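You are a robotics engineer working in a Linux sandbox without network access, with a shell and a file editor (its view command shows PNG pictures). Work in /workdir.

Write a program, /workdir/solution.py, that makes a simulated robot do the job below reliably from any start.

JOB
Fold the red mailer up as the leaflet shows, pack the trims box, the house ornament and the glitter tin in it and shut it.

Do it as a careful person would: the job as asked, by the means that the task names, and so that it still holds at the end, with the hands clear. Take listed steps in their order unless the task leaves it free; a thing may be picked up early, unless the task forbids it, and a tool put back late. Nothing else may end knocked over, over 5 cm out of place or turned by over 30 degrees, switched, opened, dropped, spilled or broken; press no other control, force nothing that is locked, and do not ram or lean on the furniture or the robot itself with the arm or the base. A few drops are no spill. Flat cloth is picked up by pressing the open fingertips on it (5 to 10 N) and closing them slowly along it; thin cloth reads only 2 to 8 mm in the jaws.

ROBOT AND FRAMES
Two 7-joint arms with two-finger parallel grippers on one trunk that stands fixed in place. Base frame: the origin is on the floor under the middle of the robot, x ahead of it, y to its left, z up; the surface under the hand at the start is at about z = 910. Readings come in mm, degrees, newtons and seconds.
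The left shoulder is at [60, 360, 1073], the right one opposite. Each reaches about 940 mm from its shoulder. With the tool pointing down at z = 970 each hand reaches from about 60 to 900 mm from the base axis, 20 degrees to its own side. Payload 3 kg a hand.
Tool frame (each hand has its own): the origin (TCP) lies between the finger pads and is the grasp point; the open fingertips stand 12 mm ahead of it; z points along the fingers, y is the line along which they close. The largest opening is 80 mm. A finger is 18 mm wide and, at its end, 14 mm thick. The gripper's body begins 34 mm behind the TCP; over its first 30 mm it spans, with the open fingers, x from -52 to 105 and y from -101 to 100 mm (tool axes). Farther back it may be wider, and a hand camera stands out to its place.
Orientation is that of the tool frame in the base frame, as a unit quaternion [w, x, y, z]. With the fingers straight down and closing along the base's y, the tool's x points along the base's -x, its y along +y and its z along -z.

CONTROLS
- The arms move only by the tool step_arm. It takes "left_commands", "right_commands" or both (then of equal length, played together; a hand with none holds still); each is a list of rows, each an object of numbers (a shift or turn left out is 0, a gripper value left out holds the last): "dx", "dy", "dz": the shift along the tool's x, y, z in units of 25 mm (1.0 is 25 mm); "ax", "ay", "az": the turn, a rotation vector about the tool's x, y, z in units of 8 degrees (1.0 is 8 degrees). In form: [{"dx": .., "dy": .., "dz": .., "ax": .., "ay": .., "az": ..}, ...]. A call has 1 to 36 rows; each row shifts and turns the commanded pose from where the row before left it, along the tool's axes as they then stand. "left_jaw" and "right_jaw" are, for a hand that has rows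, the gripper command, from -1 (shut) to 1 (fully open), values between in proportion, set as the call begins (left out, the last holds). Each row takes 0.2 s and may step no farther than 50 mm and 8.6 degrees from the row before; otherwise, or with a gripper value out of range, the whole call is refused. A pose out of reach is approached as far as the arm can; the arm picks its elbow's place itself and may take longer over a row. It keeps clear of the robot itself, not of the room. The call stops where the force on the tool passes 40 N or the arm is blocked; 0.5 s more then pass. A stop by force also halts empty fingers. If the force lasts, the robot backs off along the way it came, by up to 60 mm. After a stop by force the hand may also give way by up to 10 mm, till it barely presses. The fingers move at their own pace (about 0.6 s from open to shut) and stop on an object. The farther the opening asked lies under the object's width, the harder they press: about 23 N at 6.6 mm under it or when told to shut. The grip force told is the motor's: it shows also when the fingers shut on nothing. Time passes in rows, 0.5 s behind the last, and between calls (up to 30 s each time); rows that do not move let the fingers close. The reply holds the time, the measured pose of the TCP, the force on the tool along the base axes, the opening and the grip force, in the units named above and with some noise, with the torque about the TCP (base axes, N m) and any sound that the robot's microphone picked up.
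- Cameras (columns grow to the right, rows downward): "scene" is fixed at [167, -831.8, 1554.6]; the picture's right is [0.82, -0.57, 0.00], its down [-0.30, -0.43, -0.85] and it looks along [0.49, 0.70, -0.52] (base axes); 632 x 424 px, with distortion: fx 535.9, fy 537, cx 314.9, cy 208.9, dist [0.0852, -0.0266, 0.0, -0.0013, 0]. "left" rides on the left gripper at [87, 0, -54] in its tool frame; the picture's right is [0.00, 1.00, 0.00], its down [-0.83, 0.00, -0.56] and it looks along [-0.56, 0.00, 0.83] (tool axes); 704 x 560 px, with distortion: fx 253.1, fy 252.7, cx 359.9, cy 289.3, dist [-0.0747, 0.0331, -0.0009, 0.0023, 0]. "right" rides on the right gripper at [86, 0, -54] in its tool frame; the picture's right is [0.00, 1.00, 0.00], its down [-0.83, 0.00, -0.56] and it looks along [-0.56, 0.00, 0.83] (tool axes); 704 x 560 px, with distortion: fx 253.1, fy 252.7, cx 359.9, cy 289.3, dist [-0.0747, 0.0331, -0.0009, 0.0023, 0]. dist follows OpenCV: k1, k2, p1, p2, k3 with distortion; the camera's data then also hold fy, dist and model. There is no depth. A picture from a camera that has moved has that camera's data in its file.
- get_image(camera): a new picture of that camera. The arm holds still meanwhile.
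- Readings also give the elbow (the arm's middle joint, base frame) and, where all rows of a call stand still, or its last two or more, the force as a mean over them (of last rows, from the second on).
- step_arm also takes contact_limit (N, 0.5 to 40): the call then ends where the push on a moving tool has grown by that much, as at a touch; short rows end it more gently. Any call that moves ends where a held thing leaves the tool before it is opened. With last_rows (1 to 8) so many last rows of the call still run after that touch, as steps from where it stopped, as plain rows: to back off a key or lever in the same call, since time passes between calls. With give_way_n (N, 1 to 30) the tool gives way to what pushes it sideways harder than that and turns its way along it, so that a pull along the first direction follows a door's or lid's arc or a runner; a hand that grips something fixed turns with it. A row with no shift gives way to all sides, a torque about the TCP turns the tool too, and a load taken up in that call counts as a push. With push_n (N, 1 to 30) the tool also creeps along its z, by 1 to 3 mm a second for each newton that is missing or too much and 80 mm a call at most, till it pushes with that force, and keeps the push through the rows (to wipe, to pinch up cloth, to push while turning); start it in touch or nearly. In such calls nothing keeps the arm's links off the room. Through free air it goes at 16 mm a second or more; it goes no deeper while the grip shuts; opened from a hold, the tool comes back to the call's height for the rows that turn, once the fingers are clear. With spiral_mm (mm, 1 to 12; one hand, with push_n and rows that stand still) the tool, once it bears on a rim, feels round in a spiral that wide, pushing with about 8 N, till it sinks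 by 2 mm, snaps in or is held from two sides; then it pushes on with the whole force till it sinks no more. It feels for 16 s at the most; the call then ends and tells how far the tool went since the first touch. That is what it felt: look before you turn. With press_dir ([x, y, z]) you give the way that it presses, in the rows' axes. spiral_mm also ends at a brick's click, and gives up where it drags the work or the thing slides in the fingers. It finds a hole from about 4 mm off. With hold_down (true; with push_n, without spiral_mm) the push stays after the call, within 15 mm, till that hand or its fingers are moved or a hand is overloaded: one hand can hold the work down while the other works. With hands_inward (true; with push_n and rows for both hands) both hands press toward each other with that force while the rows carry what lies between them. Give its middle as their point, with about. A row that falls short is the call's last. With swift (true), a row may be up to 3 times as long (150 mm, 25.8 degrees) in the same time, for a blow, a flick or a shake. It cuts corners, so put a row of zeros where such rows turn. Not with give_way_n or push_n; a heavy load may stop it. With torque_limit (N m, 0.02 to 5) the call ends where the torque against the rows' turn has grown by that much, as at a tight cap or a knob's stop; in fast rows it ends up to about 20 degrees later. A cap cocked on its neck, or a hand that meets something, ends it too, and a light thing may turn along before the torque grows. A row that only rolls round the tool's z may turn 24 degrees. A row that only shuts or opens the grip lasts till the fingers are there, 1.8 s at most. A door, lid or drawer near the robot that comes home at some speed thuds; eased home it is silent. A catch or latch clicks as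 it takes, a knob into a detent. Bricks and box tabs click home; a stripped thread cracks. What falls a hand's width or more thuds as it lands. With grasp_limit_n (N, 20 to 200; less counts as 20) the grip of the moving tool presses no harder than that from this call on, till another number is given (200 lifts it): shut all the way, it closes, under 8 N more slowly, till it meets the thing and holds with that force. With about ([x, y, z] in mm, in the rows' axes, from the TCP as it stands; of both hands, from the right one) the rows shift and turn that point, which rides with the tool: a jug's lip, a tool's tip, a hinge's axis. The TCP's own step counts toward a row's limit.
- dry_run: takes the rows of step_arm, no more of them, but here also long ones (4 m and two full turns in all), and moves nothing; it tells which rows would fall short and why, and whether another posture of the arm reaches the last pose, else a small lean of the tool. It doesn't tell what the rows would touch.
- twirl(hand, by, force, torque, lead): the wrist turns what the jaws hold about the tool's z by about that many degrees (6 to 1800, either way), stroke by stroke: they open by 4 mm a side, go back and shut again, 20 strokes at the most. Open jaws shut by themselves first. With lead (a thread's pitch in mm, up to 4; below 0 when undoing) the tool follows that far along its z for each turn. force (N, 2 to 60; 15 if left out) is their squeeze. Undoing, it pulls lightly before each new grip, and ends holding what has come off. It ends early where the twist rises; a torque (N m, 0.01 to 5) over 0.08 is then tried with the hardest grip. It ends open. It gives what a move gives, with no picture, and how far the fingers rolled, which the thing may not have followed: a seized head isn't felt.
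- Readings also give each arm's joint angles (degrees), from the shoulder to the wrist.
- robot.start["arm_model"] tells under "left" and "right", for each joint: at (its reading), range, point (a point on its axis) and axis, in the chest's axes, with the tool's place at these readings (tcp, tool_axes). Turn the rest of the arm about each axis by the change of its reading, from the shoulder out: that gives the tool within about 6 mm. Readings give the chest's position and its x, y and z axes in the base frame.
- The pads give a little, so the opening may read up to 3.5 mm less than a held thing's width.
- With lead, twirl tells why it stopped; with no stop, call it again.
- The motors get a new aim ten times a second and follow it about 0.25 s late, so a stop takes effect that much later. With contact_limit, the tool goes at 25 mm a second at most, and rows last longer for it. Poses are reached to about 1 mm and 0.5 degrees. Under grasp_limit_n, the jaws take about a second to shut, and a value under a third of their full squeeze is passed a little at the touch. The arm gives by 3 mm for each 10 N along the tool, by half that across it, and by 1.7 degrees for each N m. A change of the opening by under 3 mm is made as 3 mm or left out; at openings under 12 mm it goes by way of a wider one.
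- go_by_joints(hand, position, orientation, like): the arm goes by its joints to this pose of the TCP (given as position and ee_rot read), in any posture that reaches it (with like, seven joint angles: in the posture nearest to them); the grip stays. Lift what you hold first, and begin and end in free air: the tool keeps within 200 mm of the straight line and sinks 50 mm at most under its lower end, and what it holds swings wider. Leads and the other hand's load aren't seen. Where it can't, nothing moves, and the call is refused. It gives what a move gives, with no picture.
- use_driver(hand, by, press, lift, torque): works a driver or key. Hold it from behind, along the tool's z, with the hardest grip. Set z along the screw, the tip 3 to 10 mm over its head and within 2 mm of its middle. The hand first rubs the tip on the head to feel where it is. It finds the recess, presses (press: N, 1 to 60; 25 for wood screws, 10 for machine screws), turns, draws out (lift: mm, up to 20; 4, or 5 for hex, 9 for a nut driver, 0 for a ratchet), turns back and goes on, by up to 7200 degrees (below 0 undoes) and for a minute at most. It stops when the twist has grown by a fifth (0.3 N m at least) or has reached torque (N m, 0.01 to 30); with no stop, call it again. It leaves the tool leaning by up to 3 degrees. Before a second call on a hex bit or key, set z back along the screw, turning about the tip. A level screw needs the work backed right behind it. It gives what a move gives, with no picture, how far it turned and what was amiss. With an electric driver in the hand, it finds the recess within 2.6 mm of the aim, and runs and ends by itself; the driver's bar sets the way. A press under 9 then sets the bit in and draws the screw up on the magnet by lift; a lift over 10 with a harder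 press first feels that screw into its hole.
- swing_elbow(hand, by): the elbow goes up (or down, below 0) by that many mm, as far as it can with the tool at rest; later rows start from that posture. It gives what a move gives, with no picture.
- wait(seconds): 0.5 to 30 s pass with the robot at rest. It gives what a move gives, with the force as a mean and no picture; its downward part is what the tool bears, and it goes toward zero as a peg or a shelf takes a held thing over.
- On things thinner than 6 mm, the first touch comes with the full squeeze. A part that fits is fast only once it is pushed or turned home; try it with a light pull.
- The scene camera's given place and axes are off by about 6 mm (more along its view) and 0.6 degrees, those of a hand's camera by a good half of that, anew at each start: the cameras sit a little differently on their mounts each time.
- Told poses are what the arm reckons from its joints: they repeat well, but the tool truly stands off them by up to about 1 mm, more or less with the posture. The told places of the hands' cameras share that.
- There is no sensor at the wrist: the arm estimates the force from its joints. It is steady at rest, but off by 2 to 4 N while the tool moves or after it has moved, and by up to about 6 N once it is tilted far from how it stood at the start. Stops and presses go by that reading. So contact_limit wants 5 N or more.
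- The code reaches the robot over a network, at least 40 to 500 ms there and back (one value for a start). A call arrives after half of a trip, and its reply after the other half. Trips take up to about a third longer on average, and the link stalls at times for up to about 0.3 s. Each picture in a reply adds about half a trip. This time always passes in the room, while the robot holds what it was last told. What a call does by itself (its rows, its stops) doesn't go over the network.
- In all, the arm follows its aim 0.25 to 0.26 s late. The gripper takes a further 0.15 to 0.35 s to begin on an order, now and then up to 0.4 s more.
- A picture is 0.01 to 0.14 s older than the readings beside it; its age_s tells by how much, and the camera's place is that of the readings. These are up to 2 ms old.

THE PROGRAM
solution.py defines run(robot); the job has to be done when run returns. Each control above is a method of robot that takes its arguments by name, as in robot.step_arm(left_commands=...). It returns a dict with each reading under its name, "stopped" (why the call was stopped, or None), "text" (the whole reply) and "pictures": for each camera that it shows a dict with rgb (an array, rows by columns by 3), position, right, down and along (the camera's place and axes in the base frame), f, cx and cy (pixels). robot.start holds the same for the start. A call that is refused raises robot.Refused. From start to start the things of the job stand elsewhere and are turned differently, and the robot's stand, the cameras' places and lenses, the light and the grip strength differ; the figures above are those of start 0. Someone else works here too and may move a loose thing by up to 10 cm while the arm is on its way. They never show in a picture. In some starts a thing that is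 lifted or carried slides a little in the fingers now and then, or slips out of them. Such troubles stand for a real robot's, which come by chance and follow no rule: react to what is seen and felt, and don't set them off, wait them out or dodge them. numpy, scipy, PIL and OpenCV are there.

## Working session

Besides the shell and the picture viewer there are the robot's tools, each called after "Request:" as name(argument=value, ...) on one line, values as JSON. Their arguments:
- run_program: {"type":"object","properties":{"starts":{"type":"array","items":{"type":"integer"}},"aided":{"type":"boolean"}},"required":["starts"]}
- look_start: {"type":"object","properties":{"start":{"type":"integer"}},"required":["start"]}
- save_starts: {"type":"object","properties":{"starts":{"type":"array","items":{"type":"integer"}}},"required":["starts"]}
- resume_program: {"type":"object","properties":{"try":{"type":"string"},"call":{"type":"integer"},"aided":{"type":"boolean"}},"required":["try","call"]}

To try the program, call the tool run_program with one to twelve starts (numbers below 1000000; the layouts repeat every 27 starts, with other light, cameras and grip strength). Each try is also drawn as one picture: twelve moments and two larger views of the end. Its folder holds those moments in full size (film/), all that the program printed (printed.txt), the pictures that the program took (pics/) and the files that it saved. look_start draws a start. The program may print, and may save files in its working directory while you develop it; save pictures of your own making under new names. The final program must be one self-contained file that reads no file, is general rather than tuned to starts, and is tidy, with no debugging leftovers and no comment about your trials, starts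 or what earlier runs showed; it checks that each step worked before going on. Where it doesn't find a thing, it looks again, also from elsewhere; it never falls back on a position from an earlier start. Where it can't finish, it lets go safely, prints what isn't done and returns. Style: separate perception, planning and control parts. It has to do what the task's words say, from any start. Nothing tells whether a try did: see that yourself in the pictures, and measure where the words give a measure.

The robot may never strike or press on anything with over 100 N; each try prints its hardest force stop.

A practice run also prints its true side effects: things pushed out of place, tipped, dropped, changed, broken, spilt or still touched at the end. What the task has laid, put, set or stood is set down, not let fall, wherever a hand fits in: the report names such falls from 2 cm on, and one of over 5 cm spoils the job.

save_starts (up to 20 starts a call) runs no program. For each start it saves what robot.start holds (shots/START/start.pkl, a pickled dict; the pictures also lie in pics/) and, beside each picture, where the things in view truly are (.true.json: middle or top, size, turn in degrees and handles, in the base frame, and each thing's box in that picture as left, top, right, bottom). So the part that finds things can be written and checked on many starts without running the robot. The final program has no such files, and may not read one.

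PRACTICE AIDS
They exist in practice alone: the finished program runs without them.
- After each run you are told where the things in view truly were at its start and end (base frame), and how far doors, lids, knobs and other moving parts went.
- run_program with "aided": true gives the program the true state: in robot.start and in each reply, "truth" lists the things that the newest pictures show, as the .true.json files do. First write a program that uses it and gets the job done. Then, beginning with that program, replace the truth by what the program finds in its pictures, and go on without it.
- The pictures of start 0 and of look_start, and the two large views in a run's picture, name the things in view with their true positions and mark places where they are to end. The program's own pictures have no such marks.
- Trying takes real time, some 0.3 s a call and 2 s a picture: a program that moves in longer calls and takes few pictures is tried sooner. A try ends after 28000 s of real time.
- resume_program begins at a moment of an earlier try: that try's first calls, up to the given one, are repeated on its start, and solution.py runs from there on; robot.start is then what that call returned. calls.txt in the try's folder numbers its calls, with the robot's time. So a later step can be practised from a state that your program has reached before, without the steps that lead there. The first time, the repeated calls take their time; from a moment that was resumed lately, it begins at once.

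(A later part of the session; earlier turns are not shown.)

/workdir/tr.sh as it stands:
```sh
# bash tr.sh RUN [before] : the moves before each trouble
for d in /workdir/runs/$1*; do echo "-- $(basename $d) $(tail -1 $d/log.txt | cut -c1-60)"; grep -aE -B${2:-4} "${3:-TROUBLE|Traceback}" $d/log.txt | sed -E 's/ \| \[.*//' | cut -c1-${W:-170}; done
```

Request:
run_program(starts=[3,10,13,15,25,26,2,27], aided=true)

```text
start 3: the program ran to its end; ended at 1028 s after 648 calls; force stops 0; side effects: none; picture: runs/108_start3/film.png
truly, at the start (base frame, mm): red mailer middle [544.0, 33.0, 911.0], turned -87.0 degrees; trims box middle [801.0, -124.0, 919.0], turned 152.0 degrees; red mailer inside top [548.0, 33.0, 913.0], turned -87.0 degrees; house ornament middle [611.0, -285.0, 919.0], turned -99.0 degrees; glitter tin middle [794.0, -245.0, 919.0], turned 31.0 degrees; snowy tree middle [565.0, -357.0, 957.0], turned -90.0 degrees; red door gable middle [502.0, -450.0, 975.0], turned -135.0 degrees; snowy tree middle [618.0, -410.0, 957.0], turned -90.0 degrees; blue window gable middle [531.0, -480.0, 975.0], turned -135.0 degrees; window wall middle [472.0, -420.0, 949.0], turned -135.0 degrees; window wall middle [442.0, -390.0, 949.0], turned -135.0 degrees; wall holder middle [487.0, -435.0, 919.0], turned -135.0 degrees; red mailer left wall top middle [536.0, 202.0, 911.0], turned to 0.0 degrees (shut 90.0, open 0.0); red mailer left outer wall middle [538.0, 165.0, 911.0], turned to -0.0 degrees (shut 90.0, open 0.0); red mailer left inner wall middle [534.0, 239.0, 911.0], turned to 0.0 degrees (shut 90.0, open 0.0); red mailer left front ear middle [452.0, 147.0, 911.0], turned to -0.0 degrees (shut 90.0, open 0.0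)
truly, at the end (base frame, mm): red mailer right wall top middle [557.0, 4.0, 980.0], turned to 88.4 degrees (shut 90.0, open 0.0); red mailer left wall top middle [551.0, 195.0, 980.0], turned to 89.6 degrees (shut 90.0, open 0.0); red mailer right front ear middle [526.0, 4.0, 944.0], turned to 89.5 degrees (shut 90.0, open 0.0); red mailer right lid wing middle [558.0, 13.0, 953.0], turned to 91.4 degrees (shut 90.0, open 0.0); red mailer left lid wing middle [552.0, 186.0, 953.0], turned to 91.4 degrees (shut 90.0, open 0.0); red mailer right outer wall middle [557.0, 1.0, 946.0], turned to 89.6 degrees (shut 90.0, open 0.0); red mailer left outer wall middle [551.0, 198.0, 946.0], turned to 89.6 degrees (shut 90.0, open 0.0); red mailer right inner wall middle [557.0, 8.0, 946.0], turned to 91.0 degrees (shut 90.0, open 0.0); red mailer left inner wall middle [551.0, 191.0, 946.0], turned to 89.8 degrees (shut 90.0, open 0.0); red mailer lid middle [554.0, 100.0, 978.0], turned to 90.6 degrees (shut 90.0, open 0.0); red mailer front wall middle [499.0, 98.0, 945.0], turned to 89.2 degrees (shut 90.0, open 0.0); red mailer tuck flap middle [502.0, 98.0, 946.0], turned to 89.1 degrees (shut 90.0, open 0.0); dishwasher tablet middle [620.0, 360.0, 917.0], turned -66.0 degrees; dishwasher tablet middle [635.0, 420.0, 917.0], turned -78.0 degrees; dishwasher program dial middle [453.0, 315.0, 797.0], turned to 0.0 degrees (shut 0.0, open 240.0); dishwasher start button middle [462.0, 32.0, 791.0], slid to -0.0 (shut 0.0, open 2.0)
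truly, parts that move: red mailer left wall top turns from 90 (shut) to 0 (open) degrees: 0 at the start, 0 to 98.8 on the way, 89.6 at the end; red mailer left outer wall turns from 90 (shut) to 0 (open) degrees: -0 at the start, -0 to 90.4 on the way, 89.6 at the end; red mailer left inner wall turns from 90 (shut) to 0 (open) degrees: 0 at the start, 0 to 110.9 on the way, 89.8 at the end; red mailer left front ear turns from 90 (shut) to 0 (open) degrees: -0 at the start, -28.1 to 126.4 on the way, 89.5 at the end; red mailer right outer wall turns from 90 (shut) to 0 (open) degrees: -0 at the start, -1.2 to 90.4 on the way, 89.6 at the end; red mailer right wall top turns from 90 (shut) to 0 (open) degrees: 0 at the start, -0.4 to 99 on the way, 88.4 at the end; red mailer left back ear turns from 90 (shut) to 0 (open) degrees: 0 at the start, -23.9 to 135.2 on the way, 89.5 at the end; red mailer right back ear turns from 90 (shut) to 0 (open) degrees: 0 at the start, -23.9 to 135.7 on the way, 89.5 at the end

start 10: the program ran to its end; ended at 1017 s after 663 calls; force stops 0; side effects: none; picture: runs/108_start10/film.png
truly, at the start (base frame, mm): red mailer middle [644.0, 163.0, 911.0], turned -100.0 degrees; trims box middle [775.0, -152.0, 919.0], turned -19.0 degrees; red mailer inside top [648.0, 162.0, 913.0], turned -100.0 degrees; house ornament middle [576.0, -144.0, 919.0], turned -101.0 degrees; glitter tin middle [680.0, -134.0, 919.0], turned -9.0 degrees; window wall middle [492.0, -290.0, 949.0], turned -135.0 degrees; window wall middle [522.0, -320.0, 949.0], turned -135.0 degrees; red door gable middle [552.0, -350.0, 975.0], turned -135.0 degrees; blue window gable middle [581.0, -380.0, 975.0], turned -135.0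 degrees; wall holder middle [537.0, -335.0, 919.0], turned -135.0 degrees; snowy tree middle [615.0, -257.0, 957.0], turned -90.0 degrees; snowy tree middle [668.0, -310.0, 957.0], turned -90.0 degrees; red mailer left front ear middle [579.0, 295.0, 911.0], turned to -0.0 degrees (shut 90.0, open 0.0); red mailer left outer wall middle [666.0, 294.0, 911.0], turned to -0.0 degrees (shut 90.0, open 0.0); red mailer right inner wall middle [609.0, -41.0, 911.0], turned to 0.0 degrees (shut 90.0, open 0.0); red mailer left wall top middle [673.0, 331.0, 911.0], turned to 0.0 degrees (shut 90.0, open 0.0)
truly, at the end (base frame, mm): red mailer left wall top middle [571.0, 196.0, 980.0], turned to 89.5 degrees (shut 90.0, open 0.0); red mailer right wall top middle [571.0, 5.0, 980.0], turned to 88.2 degrees (shut 90.0, open 0.0); red mailer left front ear middle [541.0, 195.0, 944.0], turned to 89.5 degrees (shut 90.0, open 0.0); red mailer right front ear middle [541.0, 5.0, 944.0], turned to 89.5 degrees (shut 90.0, open 0.0); red mailer left lid wing middle [572.0, 187.0, 953.0], turned to 91.1 degrees (shut 90.0, open 0.0); red mailer right lid wing middle [572.0, 14.0, 953.0], turned to 91.2 degrees (shut 90.0, open 0.0); red mailer left outer wall middle [571.0, 199.0, 946.0], turned to 89.6 degrees (shut 90.0, open 0.0); red mailer right outer wall middle [571.0, 2.0, 946.0], turned to 89.6 degrees (shut 90.0, open 0.0); red mailer left inner wall middle [571.0, 192.0, 946.0], turned to 89.9 degrees (shut 90.0, open 0.0); red mailer right inner wall middle [571.0, 9.0, 946.0], turned to 91.2 degrees (shut 90.0, open 0.0); red mailer lid middle [571.0, 100.0, 978.0], turned to 90.2 degrees (shut 90.0, open 0.0); red mailer tuck flap middle [520.0, 100.0, 947.0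], turned to 89.5 degrees (shut 90.0, open 0.0); red mailer front wall middle [517.0, 100.0, 945.0], turned to 89.2 degrees (shut 90.0, open 0.0); window wall middle [492.0, -290.0, 949.0], turned -135.0 degrees; snowy tree middle [615.0, -257.0, 957.0], turned -90.0 degrees; window wall middle [522.0, -320.0, 949.0], turned -135.0 degrees
truly, parts that move: red mailer left front ear turns from 90 (shut) to 0 (open) degrees: -0 at the start, -34.9 to 124.8 on the way, 89.5 at the end; red mailer left outer wall turns from 90 (shut) to 0 (open) degrees: -0 at the start, -0 to 90.3 on the way, 89.6 at the end; red mailer right inner wall turns from 90 (shut) to 0 (open) degrees: 0 at the start, 0 to 110 on the way, 91.2 at the end; red mailer left wall top turns from 90 (shut) to 0 (open) degrees: 0 at the start, 0 to 99.5 on the way, 89.5 at the end; red mailer right wall top turns from 90 (shut) to 0 (open) degrees: 0 at the start, -0.6 to 99 on the way, 88.2 at the end; red mailer right outer wall turns from 90 (shut) to 0 (open) degrees: -0 at the start, -1.9 to 90.4 on the way, 89.6 at the end; red mailer left inner wall turns from 90 (shut) to 0 (open) degrees: 0 at the start, 0 to 108.9 on the way, 89.9 at the end; red mailer right back ear turns from 90 (shut) to 0 (open) degrees: 0 at the start, -22.9 to 134 on the way, 89.5 at the end

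start 13: the program ran to its end; ended at 956 s after 631 calls; force stops 0; side effects: none; picture: runs/108_start13/film.png
truly, at the start (base frame, mm): red mailer middle [665.0, 127.0, 911.0], turned -57.0 degrees; trims box middle [809.0, -215.0, 919.0], turned -9.0 degrees; red mailer inside top [668.0, 129.0, 913.0], turned -57.0 degrees; house ornament middle [586.0, -210.0, 919.0], turned 132.0 degrees; glitter tin middle [722.0, -197.0, 919.0], turned -149.0 degrees; window wall middle [492.0, -340.0, 949.0], turned -135.0 degrees; window wall middle [522.0, -370.0, 949.0], turned -135.0 degrees; red door gable middle [552.0, -400.0, 975.0], turned -135.0 degrees; red mailer left wall top middle [573.0, 270.0, 911.0], turned to 0.0 degrees (shut 90.0, open 0.0); red mailer left outer wall middle [593.0, 238.0, 911.0], turned to -0.0 degrees (shut 90.0, open 0.0); red mailer left inner wall middle [553.0, 300.0, 911.0], turned to 0.0 degrees (shut 90.0, open 0.0); snowy tree middle [615.0, -307.0, 957.0], turned -90.0 degrees; red mailer left back ear middle [673.0, 273.0, 911.0], turned to 0.0 degrees (shut 90.0, open 0.0); red mailer left front ear middle [528.0, 180.0, 911.0], turned to -0.0 degrees (shut 90.0, open 0.0); blue window gable middle [581.0, -430.0, 975.0], turned -135.0 degrees; wall holder middle [537.0, -385.0, 919.0], turned -135.0 degrees
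truly, at the end (base frame, mm): red mailer right wall top middle [573.0, 6.0, 980.0], turned to 87.9 degrees (shut 90.0, open 0.0); red mailer left wall top middle [571.0, 197.0, 980.0], turned to 88.9 degrees (shut 90.0, open 0.0); red mailer right lid wing middle [574.0, 15.0, 953.0], turned to 90.0 degrees (shut 90.0, open 0.0); red mailer left lid wing middle [572.0, 188.0, 953.0], turned to 91.0 degrees (shut 90.0, open 0.0); red mailer right outer wall middle [573.0, 3.0, 946.0], turned to 89.6 degrees (shut 90.0, open 0.0); red mailer left outer wall middle [571.0, 200.0, 946.0], turned to 89.6 degrees (shut 90.0, open 0.0); red mailer right inner wall middle [573.0, 10.0, 946.0], turned to 91.5 degrees (shut 90.0, open 0.0); red mailer left inner wall middle [571.0, 193.0, 946.0], turned to 90.5 degrees (shut 90.0, open 0.0); red mailer lid middle [572.0, 102.0, 978.0], turned to 90.6 degrees (shut 90.0, open 0.0); red mailer front wall middle [518.0, 101.0, 945.0], turned to 89.2 degrees (shut 90.0, open 0.0); red mailer tuck flap middle [521.0, 101.0, 946.0], turned to 89.1 degrees (shut 90.0, open 0.0); red mailer back wall middle [625.0, 102.0, 946.0], turned to 91.1 degrees (shut 90.0, open 0.0); window wall middle [492.0, -340.0, 949.0], turned -135.0 degrees; dishwasher tablet middle [670.0, 410.0, 917.0], turned -66.0 degrees; snowy tree middle [615.0, -307.0, 957.0], turned -90.0 degrees; dishwasher program dial middle [503.0, 365.0, 797.0], turned to 0.0 degrees (shut 0.0, open 240.0)
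truly, parts that move: red mailer left wall top turns from 90 (shut) to 0 (open) degrees: 0 at the start, 0 to 99.5 on the way, 88.9 at the end; red mailer left outer wall turns from 90 (shut) to 0 (open) degrees: -0 at the start, -0 to 90.4 on the way, 89.6 at the end; red mailer left inner wall turns from 90 (shut) to 0 (open) degrees: 0 at the start, 0 to 109.7 on the way, 90.5 at the end; red mailer left back ear turns from 90 (shut) to 0 (open) degrees: 0 at the start, -23.4 to 136.4 on the way, 89.5 at the end; red mailer left front ear turns from 90 (shut) to 0 (open) degrees: -0 at the start, -26.8 to 126.7 on the way, 89.5 at the end; red mailer right front ear turns from 90 (shut) to 0 (open) degrees: -0 at the start, -26.8 to 124.1 on the way, 89.5 at the end; red mailer front wall turns from 90 (shut) to 0 (open) degrees: 0 at the start, 0 to 146.6 on the way, 89.2 at the end; red mailer right outer wall turns from 90 (shut) to 0 (open) degrees: -0 at the start, -1.9 to 90.4 on the way, 89.6 at the end

start 15: the program ran to its end; ended at 1116 s after 769 calls; force stops 1, the hardest at 40 N; side effects: none; picture: runs/108_start15/film.png
truly, at the start (base frame, mm): red mailer middle [728.0, 101.0, 911.0], turned 65.0 degrees; trims box middle [853.0, -226.0, 919.0], turned -95.0 degrees; red mailer inside top [724.0, 103.0, 913.0], turned 65.0 degrees; house ornament middle [662.0, -224.0, 919.0], turned 85.0 degrees; glitter tin middle [771.0, -134.0, 919.0], turned 156.0 degrees; red door gable middle [602.0, -400.0, 975.0], turned -135.0 degrees; window wall middle [572.0, -370.0, 949.0], turned -135.0 degrees; window wall middle [542.0, -340.0, 949.0], turned -135.0 degrees; blue window gable middle [631.0, -429.0, 975.0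], turned -135.0 degrees; wall holder middle [587.0, -385.0, 919.0], turned -135.0 degrees; snowy tree middle [665.0, -307.0, 957.0], turned -90.0 degrees; snowy tree middle [718.0, -360.0, 957.0], turned -90.0 degrees; red mailer lid middle [570.0, 175.0, 911.0], turned to -0.0 degrees (shut 90.0, open 0.0); church base middle [438.0, -533.0, 951.0], turned -135.0 degrees; red mailer tuck flap middle [495.0, 210.0, 911.0], turned to -0.0 degrees (shut 90.0, open 0.0); red mailer left lid wing middle [523.0, 74.0, 911.0], turned to 0.0 degrees (shut 90.0, open 0.0)
truly, at the end (base frame, mm): red mailer right wall top middle [624.0, 2.0, 980.0], turned to 88.8 degrees (shut 90.0, open 0.0); red mailer left wall top middle [623.0, 192.0, 980.0], turned to 89.4 degrees (shut 90.0, open 0.0); red mailer right front ear middle [593.0, 2.0, 944.0], turned to 89.5 degrees (shut 90.0, open 0.0); red mailer left front ear middle [592.0, 192.0, 944.0], turned to 89.5 degrees (shut 90.0, open 0.0); red mailer right lid wing middle [626.0, 11.0, 952.0], turned to 90.7 degrees (shut 90.0, open 0.0); red mailer right outer wall middle [624.0, -1.0, 946.0], turned to 89.6 degrees (shut 90.0, open 0.0); red mailer right inner wall middle [624.0, 6.0, 946.0], turned to 90.6 degrees (shut 90.0, open 0.0); red mailer left lid wing middle [625.0, 184.0, 952.0], turned to 90.7 degrees (shut 90.0, open 0.0); red mailer left outer wall middle [623.0, 196.0, 946.0], turned to 89.6 degrees (shut 90.0, open 0.0); red mailer left inner wall middle [623.0, 189.0, 946.0], turned to 90.0 degrees (shut 90.0, open 0.0); red mailer lid middle [624.0, 97.0, 977.0], turned to 91.5 degrees (shut 90.0, open 0.0); red mailer front wall middle [569.0, 97.0, 945.0], turned to 89.3 degrees (shut 90.0,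 open 0.0); red mailer back wall middle [677.0, 98.0, 946.0], turned to 91.0 degrees (shut 90.0, open 0.0); window wall middle [542.0, -340.0, 949.0], turned -135.0 degrees; dishwasher tablet middle [720.0, 410.0, 917.0], turned -66.0 degrees; snowy tree middle [665.0, -307.0, 957.0], turned -90.0 degrees
truly, parts that move: red mailer lid turns from 90 (shut) to 0 (open) degrees: -0 at the start, -6.8 to 91.5 on the way, 91.5 at the end; red mailer tuck flap turns from 90 (shut) to 0 (open) degrees: -0 at the start, -0 to 109.7 on the way, 88.1 at the end; red mailer left lid wing turns from 90 (shut) to 0 (open) degrees: 0 at the start, 0 to 172 on the way, 90.7 at the end; red mailer right lid wing turns from 90 (shut) to 0 (open) degrees: 0 at the start, -0.9 to 172 on the way, 90.7 at the end; red mailer left wall top turns from 90 (shut) to 0 (open) degrees: 0 at the start, 0 to 99.3 on the way, 89.4 at the end; red mailer left outer wall turns from 90 (shut) to 0 (open) degrees: -0 at the start, -2 to 90.4 on the way, 89.6 at the end; red mailer left inner wall turns from 90 (shut) to 0 (open) degrees: 0 at the start, -0.1 to 109.4 on the way, 90 at the end; red mailer left back ear turns from 90 (shut) to 0 (open) degrees: 0 at the start, -23.7 to 132.1 on the way, 89.5 at the end
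Trying to lay the blank out: stopped in row 18 (left hand): the force on the tool passed its limit at 40 N (the readings are from after the stop).

start 25: the program ran to its end; ended at 1077 s after 733 calls; force stops 0; side effects: none; picture: runs/108_start25/film.png
truly, at the start (base frame, mm): red mailer middle [532.0, 155.0, 911.0], turned -90.0 degrees; trims box middle [792.0, -54.0, 919.0], turned -21.0 degrees; red mailer inside top [536.0, 155.0, 913.0], turned -90.0 degrees; house ornament middle [600.0, -149.0, 919.0], turned -112.0 degrees; glitter tin middle [696.0, -150.0, 919.0], turned 128.0 degrees; snowy tree middle [565.0, -257.0, 957.0], turned -90.0 degrees; red door gable middle [502.0, -350.0, 975.0], turned -135.0 degrees; blue window gable middle [531.0, -380.0, 975.0], turned -135.0 degrees; snowy tree middle [618.0, -310.0, 957.0], turned -90.0 degrees; window wall middle [472.0, -320.0, 949.0], turned -135.0 degrees; red mailer left wall top middle [533.0, 325.0, 911.0], turned to 0.0 degrees (shut 90.0, open 0.0); red mailer left inner wall middle [533.0, 362.0, 911.0], turned to 0.0 degrees (shut 90.0, open 0.0); window wall middle [442.0, -290.0, 949.0], turned -135.0 degrees; red mailer left back ear middle [619.0, 274.0, 911.0], turned to 0.0 degrees (shut 90.0, open 0.0); red mailer left outer wall middle [533.0, 288.0, 911.0], turned to -0.0 degrees (shut 90.0, open 0.0); dishwasher tablet middle [620.0, 460.0, 917.0], turned -66.0 degrees
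truly, at the end (base frame, mm): red mailer right wall top middle [565.0, 1.0, 980.0], turned to 88.0 degrees (shut 90.0, open 0.0); red mailer left wall top middle [563.0, 192.0, 980.0], turned to 88.5 degrees (shut 90.0, open 0.0); red mailer right front ear middle [535.0, 1.0, 944.0], turned to 89.5 degrees (shut 90.0, open 0.0); red mailer left front ear middle [533.0, 191.0, 944.0], turned to 89.5 degrees (shut 90.0, open 0.0); red mailer right lid wing middle [567.0, 10.0, 952.0], turned to 90.4 degrees (shut 90.0, open 0.0); red mailer right outer wall middle [565.0, -2.0, 946.0], turned to 89.6 degrees (shut 90.0, open 0.0); red mailer right inner wall middle [565.0, 5.0, 946.0], turned to 91.4 degrees (shut 90.0, open 0.0); red mailer left lid wing middle [565.0, 183.0, 952.0], turned to 90.2 degrees (shut 90.0, open 0.0); red mailer left outer wall middle [563.0, 195.0, 946.0], turned to 89.6 degrees (shut 90.0, open 0.0); red mailer left inner wall middle [563.0, 188.0, 946.0], turned to 90.9 degrees (shut 90.0, open 0.0); red mailer lid middle [565.0, 96.0, 977.0], turned to 91.4 degrees (shut 90.0, open 0.0); red mailer front wall middle [510.0, 96.0, 945.0], turned to 89.3 degrees (shut 90.0, open 0.0); window wall middle [442.0, -290.0, 949.0], turned -135.0 degrees; snowy tree middle [565.0, -257.0, 957.0], turned -90.0 degrees; window wall middle [472.0, -320.0, 949.0], turned -135.0 degrees; red door gable middle [502.0, -350.0, 975.0], turned -135.0 degrees
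truly, parts that move: red mailer left wall top turns from 90 (shut) to 0 (open) degrees: 0 at the start, -0.1 to 99.2 on the way, 88.5 at the end; red mailer left inner wall turns from 90 (shut) to 0 (open) degrees: 0 at the start, -0.1 to 109.5 on the way, 90.9 at the end; red mailer left back ear turns from 90 (shut) to 0 (open) degrees: 0 at the start, -30.7 to 133.3 on the way, 89.5 at the end; red mailer left outer wall turns from 90 (shut) to 0 (open) degrees: -0 at the start, -0 to 90.4 on the way, 89.6 at the end; red mailer right wall top turns from 90 (shut) to 0 (open) degrees: 0 at the start, -0.5 to 98.1 on the way, 88 at the end; red mailer right outer wall turns from 90 (shut) to 0 (open) degrees: -0 at the start, -1.7 to 90.4 on the way, 89.6 at the end; red mailer right back ear turns from 90 (shut) to 0 (open) degrees: 0 at the start, -30.7 to 134.5 on the way, 89.5 at the end; red mailer right inner wall turns from 90 (shut) to 0 (open) degrees: 0 at the start, 0 to 111.5 on the way, 91.4 at the end

start 26: the program ran to its end; ended at 889 s after 611 calls; force stops 0; side effects: none; picture: runs/108_start26/film.png
truly, at the start (base frame, mm): red mailer middle [614.0, 129.0, 911.0], turned -149.0 degrees; trims box middle [603.0, -234.0, 919.0], turned 175.0 degrees; red mailer inside top [616.0, 125.0, 913.0], turned -149.0 degrees; house ornament middle [493.0, -201.0, 919.0], turned 75.0 degrees; glitter tin middle [701.0, -198.0, 919.0], turned -92.0 degrees; red mailer front wall middle [569.0, 204.0, 911.0], turned to 0.0 degrees (shut 90.0, open 0.0); red mailer left front ear middle [671.0, 264.0, 911.0], turned to -0.0 degrees (shut 90.0, open 0.0); red mailer left outer wall middle [727.0, 197.0, 911.0], turned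 to -0.0 degrees (shut 90.0, open 0.0); red mailer back wall middle [659.0, 53.0, 911.0], turned to -0.0 degrees (shut 90.0, open 0.0); red mailer right front ear middle [467.0, 142.0, 911.0], turned to -0.0 degrees (shut 90.0, open 0.0); red mailer right outer wall middle [500.0, 61.0, 911.0], turned to -0.0 degrees (shut 90.0, open 0.0); red mailer left back ear middle [760.0, 116.0, 911.0], turned to 0.0 degrees (shut 90.0, open 0.0); red mailer left wall top middle [759.0, 216.0, 911.0], turned to 0.0 degrees (shut 90.0, open 0.0); snowy tree middle [515.0, -357.0, 957.0], turned -90.0 degrees; snowy tree middle [568.0, -410.0, 957.0], turned -90.0 degrees; red mailer right back ear middle [556.0, -7.0, 911.0], turned to 0.0 degrees (shut 90.0, open 0.0)
truly, at the end (base frame, mm): red mailer left wall top middle [526.0, 170.0, 980.0], turned to 90.0 degrees (shut 90.0, open 0.0); red mailer right wall top middle [532.0, -20.0, 980.0], turned to 88.9 degrees (shut 90.0, open 0.0); red mailer left front ear middle [495.0, 169.0, 944.0], turned to 89.5 degrees (shut 90.0, open 0.0); red mailer right front ear middle [501.0, -21.0, 944.0], turned to 89.5 degrees (shut 90.0, open 0.0); red mailer left lid wing middle [527.0, 162.0, 953.0], turned to 90.5 degrees (shut 90.0, open 0.0); red mailer right lid wing middle [533.0, -12.0, 953.0], turned to 90.6 degrees (shut 90.0, open 0.0); red mailer left outer wall middle [525.0, 173.0, 946.0], turned to 89.6 degrees (shut 90.0, open 0.0); red mailer right outer wall middle [532.0, -24.0, 946.0], turned to 89.6 degrees (shut 90.0, open 0.0); red mailer left inner wall middle [526.0, 166.0, 946.0], turned to 89.4 degrees (shut 90.0, open 0.0); red mailer right inner wall middle [532.0, -17.0, 946.0], turned to 90.5 degrees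 (shut 90.0, open 0.0); red mailer lid middle [529.0, 75.0, 978.0], turned to 90.8 degrees (shut 90.0, open 0.0); red mailer front wall middle [474.0, 73.0, 945.0], turned to 89.2 degrees (shut 90.0, open 0.0); red mailer tuck flap middle [477.0, 73.0, 945.0], turned to 88.9 degrees (shut 90.0, open 0.0); dishwasher tablet middle [570.0, 360.0, 917.0], turned -66.0 degrees; dishwasher tablet middle [585.0, 420.0, 917.0], turned -78.0 degrees; snowy tree middle [515.0, -357.0, 957.0], turned -90.0 degrees
truly, parts that move: red mailer front wall turns from 90 (shut) to 0 (open) degrees: 0 at the start, 0 to 149.2 on the way, 89.2 at the end; red mailer left front ear turns from 90 (shut) to 0 (open) degrees: -0 at the start, -34.6 to 126.2 on the way, 89.5 at the end; red mailer left outer wall turns from 90 (shut) to 0 (open) degrees: -0 at the start, -0 to 90.4 on the way, 89.6 at the end; red mailer back wall turns from 90 (shut) to 0 (open) degrees: -0 at the start, -0.1 to 147.3 on the way, 91.1 at the end; red mailer right front ear turns from 90 (shut) to 0 (open) degrees: -0 at the start, -34.6 to 124.2 on the way, 89.5 at the end; red mailer right outer wall turns from 90 (shut) to 0 (open) degrees: -0 at the start, -2.1 to 90.4 on the way, 89.6 at the end; red mailer left back ear turns from 90 (shut) to 0 (open) degrees: 0 at the start, -23.6 to 134 on the way, 89.5 at the end; red mailer left wall top turns from 90 (shut) to 0 (open) degrees: 0 at the start, 0 to 99.4 on the way, 90 at the end

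start 2: the program ran to its end; ended at 1490 s after 785 calls; force stops 0; side effects: none; picture: runs/108_start2/film.png
truly, at the start (base frame, mm): red mailer middle [630.0, 126.0, 911.0], turned -92.0 degrees; trims box middle [798.0, -95.0, 919.0], turned 25.0 degrees; red mailer inside top [634.0, 126.0, 913.0], turned -92.0 degrees; house ornament middle [500.0, -160.0, 919.0], turned -166.0 degrees; glitter tin middle [640.0, -185.0, 919.0], turned -36.0 degrees; red door gable middle [502.0, -350.0, 975.0], turned -135.0 degrees; window wall middle [442.0, -290.0, 949.0], turned -135.0 degrees; window wall middle [472.0, -320.0, 949.0], turned -135.0 degrees; snowy tree middle [565.0, -257.0, 957.0], turned -90.0 degrees; blue window gable middle [531.0, -380.0, 975.0], turned -135.0 degrees; red mailer left front ear middle [546.0, 248.0, 911.0], turned to -0.0 degrees (shut 90.0, open 0.0); red mailer front wall middle [542.0, 129.0, 911.0], turned to 0.0 degrees (shut 90.0, open 0.0); snowy tree middle [618.0, -310.0, 957.0], turned -90.0 degrees; red mailer left outer wall middle [633.0, 259.0, 911.0], turned to -0.0 degrees (shut 90.0, open 0.0); wall holder middle [487.0, -335.0, 919.0], turned -135.0 degrees; red mailer left wall top middle [634.0, 296.0, 911.0], turned to 0.0 degrees (shut 90.0, open 0.0)
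truly, at the end (base frame, mm): red mailer left wall top middle [560.0, 197.0, 980.0], turned to 89.4 degrees (shut 90.0, open 0.0); red mailer right wall top middle [559.0, 6.0, 980.0], turned to 88.3 degrees (shut 90.0, open 0.0); red mailer right front ear middle [529.0, 6.0, 944.0], turned to 89.5 degrees (shut 90.0, open 0.0); red mailer left lid wing middle [561.0, 187.0, 954.0], turned to 93.9 degrees (shut 90.0, open 0.0); red mailer right lid wing middle [560.0, 16.0, 953.0], turned to 93.1 degrees (shut 90.0, open 0.0); red mailer left outer wall middle [560.0, 200.0, 946.0], turned to 89.6 degrees (shut 90.0, open 0.0); red mailer right outer wall middle [559.0, 3.0, 946.0], turned to 89.6 degrees (shut 90.0, open 0.0); red mailer left inner wall middle [560.0, 193.0, 946.0], turned to 90.0 degrees (shut 90.0, open 0.0); red mailer right inner wall middle [559.0, 10.0, 946.0], turned to 91.1 degrees (shut 90.0, open 0.0); red mailer lid middle [560.0, 101.0, 979.0], turned to 89.9 degrees (shut 90.0, open 0.0); red mailer tuck flap middle [508.0, 102.0, 947.0], turned to 89.7 degrees (shut 90.0, open 0.0); red mailer front wall middle [505.0, 102.0, 945.0], turned to 89.2 degrees (shut 90.0, open 0.0); window wall middle [442.0, -290.0, 949.0], turned -135.0 degrees; snowy tree middle [565.0, -257.0, 957.0], turned -90.0 degrees; window wall middle [472.0, -320.0, 949.0], turned -135.0 degrees; red door gable middle [502.0, -350.0, 975.0], turned -135.0 degrees
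truly, parts that move: red mailer left front ear turns from 90 (shut) to 0 (open) degrees: -0 at the start, -27.9 to 127 on the way, 89.5 at the end; red mailer front wall turns from 90 (shut) to 0 (open) degrees: 0 at the start, 0 to 147.4 on the way, 89.2 at the end; red mailer left outer wall turns from 90 (shut) to 0 (open) degrees: -0 at the start, -0 to 90.3 on the way, 89.6 at the end; red mailer left wall top turns from 90 (shut) to 0 (open) degrees: 0 at the start, 0 to 99.5 on the way, 89.4 at the end; red mailer right wall top turns from 90 (shut) to 0 (open) degrees: 0 at the start, -0.5 to 98.9 on the way, 88.3 at the end; red mailer right outer wall turns from 90 (shut) to 0 (open) degrees: -0 at the start, -3.3 to 90.4 on the way, 89.6 at the end; red mailer right inner wall turns from 90 (shut) to 0 (open) degrees: 0 at the start, 0 to 110.4 on the way, 91.1 at the end; red mailer left inner wall turns from 90 (shut) to 0 (open) degrees: 0 at the start, 0 to 109 on the way, 90 at the end
Trying to raise the back wall: the left hand missed the card.
Trying to pack the trims box: the mailer has moved.

start 27: the program ran to its end; ended at 1655 s after 1001 calls; force stops 0; side effects: none; picture: runs/108_start27/film.png
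truly, at the start (base frame, mm): red mailer middle [593.0, 109.0, 911.0], turned -66.0 degrees; trims box middle [669.0, -227.0, 919.0], turned 82.0 degrees; red mailer inside top [596.0, 111.0, 913.0], turned -66.0 degrees; house ornament middle [480.0, -78.0, 919.0], turned -33.0 degrees; glitter tin middle [473.0, -224.0, 919.0], turned 100.0 degrees; snowy tree middle [568.0, -360.0, 957.0], turned -90.0 degrees; blue window gable middle [481.0, -429.0, 975.0], turned -135.0 degrees; red door gable middle [452.0, -400.0, 975.0], turned -135.0 degrees; snowy tree middle [515.0, -307.0, 957.0], turned -90.0 degrees; window wall middle [422.0, -370.0, 949.0], turned -135.0 degrees; window wall middle [392.0, -340.0, 949.0], turned -135.0 degrees; wall holder middle [437.0, -385.0, 919.0], turned -135.0 degrees; red mailer left front ear middle [466.0, 183.0, 911.0], turned to -0.0 degrees (shut 90.0, open 0.0); red mailer front wall middle [512.0, 74.0, 911.0], turned to 0.0 degrees (shut 90.0, open 0.0); red mailer left outer wall middle [539.0, 230.0, 911.0], turned to -0.0 degrees (shut 90.0, open 0.0); leaflet middle [886.0, -391.0, 1043.0], turned -92.0 degrees
truly, at the end (base frame, mm): red mailer left wall top middle [524.0, 164.0, 980.0], turned to 89.9 degrees (shut 90.0, open 0.0); red mailer right wall top middle [522.0, -26.0, 980.0], turned to 87.9 degrees (shut 90.0, open 0.0); red mailer left front ear middle [494.0, 164.0, 944.0], turned to 89.5 degrees (shut 90.0, open 0.0); red mailer right front ear middle [491.0, -26.0, 944.0], turned to 89.5 degrees (shut 90.0, open 0.0); red mailer left lid wing middle [526.0, 155.0, 953.0], turned to 92.1 degrees (shut 90.0, open 0.0); red mailer right lid wing middle [523.0, -17.0, 953.0], turned to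 93.3 degrees (shut 90.0, open 0.0); red mailer left outer wall middle [524.0, 167.0, 946.0], turned to 89.6 degrees (shut 90.0, open 0.0); red mailer right outer wall middle [521.0, -30.0, 946.0], turned to 89.6 degrees (shut 90.0, open 0.0); red mailer left inner wall middle [524.0, 160.0, 946.0], turned to 89.4 degrees (shut 90.0, open 0.0); red mailer right inner wall middle [522.0, -23.0, 946.0], turned to 91.4 degrees (shut 90.0, open 0.0); red mailer lid middle [523.0, 69.0, 978.0], turned to 90.9 degrees (shut 90.0, open 0.0); red mailer front wall middle [468.0, 70.0, 945.0], turned to 89.3 degrees (shut 90.0, open 0.0); red mailer tuck flap middle [471.0, 70.0, 945.0], turned to 88.8 degrees (shut 90.0, open 0.0); red mailer back wall middle [576.0, 68.0, 946.0], turned to 91.1 degrees (shut 90.0, open 0.0); window wall middle [392.0, -340.0, 949.0], turned -135.0 degrees; snowy tree middle [515.0, -307.0, 957.0], turned -89.0 degrees
truly, parts that move: red mailer left front ear turns from 90 (shut) to 0 (open) degrees: -0 at the start, -26.6 to 124 on the way, 89.5 at the end; red mailer front wall turns from 90 (shut) to 0 (open) degrees: 0 at the start, 0 to 146.5 on the way, 89.3 at the end; red mailer left outer wall turns from 90 (shut) to 0 (open) degrees: -0 at the start, -0 to 90.4 on the way, 89.6 at the end; red mailer right outer wall turns from 90 (shut) to 0 (open) degrees: -0 at the start, -1.2 to 90.4 on the way, 89.6 at the end; red mailer left back ear turns from 90 (shut) to 0 (open) degrees: 0 at the start, -27.7 to 132.5 on the way, 89.5 at the end; red mailer right wall top turns from 90 (shut) to 0 (open) degrees: 0 at the start, -0.6 to 98.9 on the way, 87.9 at the end; red mailer right front ear turns from 90 (shut) to 0 (open) degrees: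 -0 at the start, -26.6 to 127 on the way, 89.5 at the end; red mailer left lid wing turns from 90 (shut) to 0 (open) degrees: 0 at the start, -3.7 to 170.3 on the way, 92.1 at the end
Trying to roll the left wall in: the left wall's tabs didn't click home.
```

```bash
cd /workdir && cp -r src src_bak5 && cp main.py main_v108.py && bash tr.sh 108_start15 6; bash tr.sh 108_start2/ 8; bash tr.sh 108_start27 3; grep -a "MOVED" runs/108_start{2,27}/log.txt | cut -c1-200 | head -60 | grep -v "red mailer" | head -30
```

```text
-- 108_start15 == END call 769 t=1115
  .#67 t=107 lay_out>slide:1879 r p[720 -45 924] F[0 0 1] w30.0 g0 l p[498 178 924] F[0 0 3] w29.6 g0 
  .#68 t=108 lay_out>slide:1880 r p[718 -40 924] F[ 1 -2  2] w30.0 g0 l p[500 173 924] F[-2  2  2] w30.0 g0 low=-2
  .#70 MOVED red mailer [624  73 912 -24] -> [608  94 912 -46   0] since 68
  .#70 t=112 lay_out>slide:1881 r p[652 -46 924] F[0 0 1] w30.0 g0 l p[532 235 924] F[1 1 0] w29.6 g0 
  #70 lay_out>slide:1881 stopped in row 18 (left hand): the force on the tool passed its limit at 40 N (the readings are from after the
  .#71 t=114 lay_out>slide:1885 r p[652 -47 979] F[ 1  0 -1] w30.0 g0 l p[531 235 978] F[0 1 0] w23.8 g0 
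== TROUBLE #71 stopped in row 18 (left hand): the force on the tool passed its limit at 40 N (the readings are from after the stop)
-- calls.txt 
-- film 
-- film.png 
-- job0.pkl 
-- job1.pkl 
-- job10.pkl 
-- job11.pkl 
-- job12.pkl 
-- job13.pkl 
-- job2.pkl 
-- job3.pkl 
-- job4.pkl 
-- job5.pkl 
-- job6.pkl 
-- job7.pkl 
-- job8.pkl 
-- job9.pkl 
-- log.txt 
-- pics 
-- printed.txt 
-- solution.py 
-- survey.pkl 
-- views.pkl 
-- 108_start27 == END call 1001 t=1654
  .#708 t=1138 lock_side>press_wall:2129 l p[518 163 951] F[0 0 0] w14.2 g0 lbe=77 lfe=71
  .#709 t=1140 lock_side>let_go:1607 l p[518 163 951] F[0 0 0] w30.2 g0 lbe=77 lfe=71
  .#710 t=1141 lock_side>let_go:1608 l p[ 508  163 1010] F[ 1  0 -2] w30.2 g0 lfe=71 lbe=77
== TROUBLE #710 the left wall's tabs didn't click home
runs/108_start2/log.txt:  .#43 MOVED trims box [798 -95 919  25] -> [835 -59 919  32   0] since 41
runs/108_start2/log.txt:  .#45 MOVED trims box [837 -58 919  32] -> [819 -83 919  32   0] since 44
runs/108_start2/log.txt:  .#62 MOVED trims box [815 -80 919  54] -> [806 -74 948  54   0] since 61
runs/108_start2/log.txt:  .#65 MOVED trims box [806 -74 948  54] -> [683 -86 948 112   0] since 62
runs/108_start2/log.txt:  .#66 MOVED trims box [683 -86 948 112] -> [692 -81 919 112   0] since 65
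runs/108_start2/log.txt:  .#499 MOVED trims box [693 -82 919 112] -> [690 -83 951 112   0] since 498
runs/108_start2/log.txt:  .#501 MOVED trims box [690 -83 951 112] -> [ 568  184 1019   91   29] since 499
runs/108_start2/log.txt:  .#505 MOVED trims box [ 568  184 1019   91] -> [ 512  -87 1067  111   21] since 503
runs/108_start2/log.txt:  .#507 MOVED trims box [ 512  -87 1067  111] -> [689 -83 950 111  21] since 505
runs/108_start2/log.txt:  .#508 MOVED trims box [689 -83 950 111] -> [691 -81 923 111   6] since 507
runs/108_start2/log.txt:  .#550 MOVED trims box [692 -81 919 111] -> [689 -82 951 111   0] since 549
runs/108_start2/log.txt:  .#552 MOVED trims box [689 -82 951 111] -> [ 563  187 1065   89   20] since 550
runs/108_start2/log.txt:  .#554 MOVED trims box [ 563  187 1065   89] -> [ 562  187 1018   89   20] since 552
runs/108_start2/log.txt:  .#558 MOVED trims box [ 562  187 1018   89] -> [562 199 933  89  20] since 556
runs/108_start2/log.txt:  .#590 MOVED house ornament [ 499 -160  919 -166] -> [ 498 -155  951 -166    0] since 589
runs/108_start2/log.txt:  .#593 MOVED house ornament [ 498 -155  951 -166] -> [ 542 -175  950  135    0] since 590
runs/108_start2/log.txt:  .#594 MOVED house ornament [ 542 -175  950  135] -> [ 539 -178  920  135    0] since 593
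runs/108_start2/log.txt:  .#608 MOVED house ornament [ 539 -179  919  135] -> [ 540 -176  951  135    0] since 607
runs/108_start2/log.txt:  .#610 MOVED house ornament [ 540 -176  951  135] -> [ 476  -89 1086  -47   21] since 608
runs/108_start2/log.txt:  .#612 MOVED house ornament [ 476  -89 1086  -47] -> [ 559  115 1018  -90   19] since 610
runs/108_start2/log.txt:  .#616 MOVED house ornament [ 559  115 1018  -90] -> [559 102 933 -90  20] since 614
runs/108_start2/log.txt:  .#617 MOVED house ornament [559 102 933 -90] -> [559  97 922 -90   0] since 616
runs/108_start2/log.txt:  .#639 MOVED glitter tin [ 640 -185  919  -36] -> [ 641 -185  951  -36    0] since 638
runs/108_start2/log.txt:  .#641 MOVED glitter tin [ 641 -185  951  -36] -> [ 472  -92 1088  148    2] since 639
runs/108_start2/log.txt:  .#643 MOVED glitter tin [ 472  -92 1088  148] -> [ 554  148 1025  120    0] since 641
runs/108_start2/log.txt:  .#647 MOVED glitter tin [ 554  148 1025  120] -> [555 148 940 119   1] since 645
runs/108_start2/log.txt:  .#648 MOVED glitter tin [555 148 940 119] -> [555 148 922 119   0] since 647
runs/108_start2/log.txt:  .#666 MOVED trims box [562 204 922  88] -> [564 156 922  87   0] since 665
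runs/108_start2/log.txt:  .#666 MOVED house ornament [559  96 922 -89] -> [560  48 922 -90   0] since 665
runs/108_start2/log.txt:  .#666 MOVED glitter tin [555 149 922 119] -> [556 101 922 118   0] since 665tail: cannot open '/workdir/runs/108_start2/calls.txt/log.txt' for reading: Not a directory
grep: /workdir/runs/108_start2/calls.txt/log.txt: Not a directory
tail: cannot open '/workdir/runs/108_start2/film/log.txt' for reading: No such file or directory
grep: /workdir/runs/108_start2/film/log.txt: No such file or directory
tail: cannot open '/workdir/runs/108_start2/film.png/log.txt' for reading: Not a directory
grep: /workdir/runs/108_start2/film.png/log.txt: Not a directory
tail: cannot open '/workdir/runs/108_start2/job0.pkl/log.txt' for reading: Not a directory
grep: /workdir/runs/108_start2/job0.pkl/log.txt: Not a directory
tail: cannot open '/workdir/runs/108_start2/job1.pkl/log.txt' for reading: Not a directory
grep: /workdir/runs/108_start2/job1.pkl/log.txt: Not a directory
tail: cannot open '/workdir/runs/108_start2/job10.pkl/log.txt' for reading: Not a directory
grep: /workdir/runs/108_start2/job10.pkl/log.txt: Not a directory
tail: cannot open '/workdir/runs/108_start2/job11.pkl/log.txt' for reading: Not a directory
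grep: /workdir/runs/108_start2/job11.pkl/log.txt: Not a directory
tail: cannot open '/workdir/runs/108_start2/job12.pkl/log.txt' for reading: Not a directory
grep: /workdir/runs/108_start2/job12.pkl/log.txt: Not a directory
tail: cannot open '/workdir/runs/108_start2/job13.pkl/log.txt' for reading: Not a directory
grep: /workdir/runs/108_start2/job13.pkl/log.txt: Not a directory
tail: cannot open '/workdir/runs/108_start2/job2.pkl/log.txt' for reading: Not a directory
grep: /workdir/runs/108_start2/job2.pkl/log.txt: Not a directory
tail: cannot open '/workdir/runs/108_start2/job3.pkl/log.txt' for reading: Not a directory
grep: /workdir/runs/108_start2/job3.pkl/log.txt: Not a directory
tail: cannot open '/workdir/runs/108_start2/job4.pkl/log.txt' for reading: Not a directory
grep: /workdir/runs/108_start2/job4.pkl/log.txt: Not a directory
tail: cannot open '/workdir/runs/108_start2/job5.pkl/log.txt' for reading: Not a directory
grep: /workdir/runs/108_start2/job5.pkl/log.txt: Not a directory
tail: cannot open '/workdir/runs/108_start2/job6.pkl/log.txt' for reading: Not a directory
grep: /workdir/runs/108_start2/job6.pkl/log.txt: Not a directory
tail: cannot open '/workdir/runs/108_start2/job7.pkl/log.txt' for reading: Not a directory
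grep: /workdir/runs/108_start2/job7.pkl/log.txt: Not a directory
tail: cannot open '/workdir/runs/108_start2/job8.pkl/log.txt' for reading: Not a directory
grep: /workdir/runs/108_start2/job8.pkl/log.txt: Not a directory
tail: cannot open '/workdir/runs/108_start2/job9.pkl/log.txt' for reading: Not a directory
grep: /workdir/runs/108_start2/job9.pkl/log.txt: Not a directory
tail: cannot open '/workdir/runs/108_start2/log.txt/log.txt' for reading: Not a directory
grep: /workdir/runs/108_start2/log.txt/log.txt: Not a directory
tail: cannot open '/workdir/runs/108_start2/pics/log.txt' for reading: No such file or directory
grep: /workdir/runs/108_start2/pics/log.txt: No such file or directory
tail: cannot open '/workdir/runs/108_start2/printed.txt/log.txt' for reading: Not a directory
grep: /workdir/runs/108_start2/printed.txt/log.txt: Not a directory
tail: cannot open '/workdir/runs/108_start2/solution.py/log.txt' for reading: Not a directory
grep: /workdir/runs/108_start2/solution.py/log.txt: Not a directory
tail: cannot open '/workdir/runs/108_start2/survey.pkl/log.txt' for reading: Not a directory
grep: /workdir/runs/108_start2/survey.pkl/log.txt: Not a directory
tail: cannot open '/workdir/runs/108_start2/views.pkl/log.txt' for reading: Not a directory
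grep: /workdir/runs/108_start2/views.pkl/log.txt: Not a directory
```

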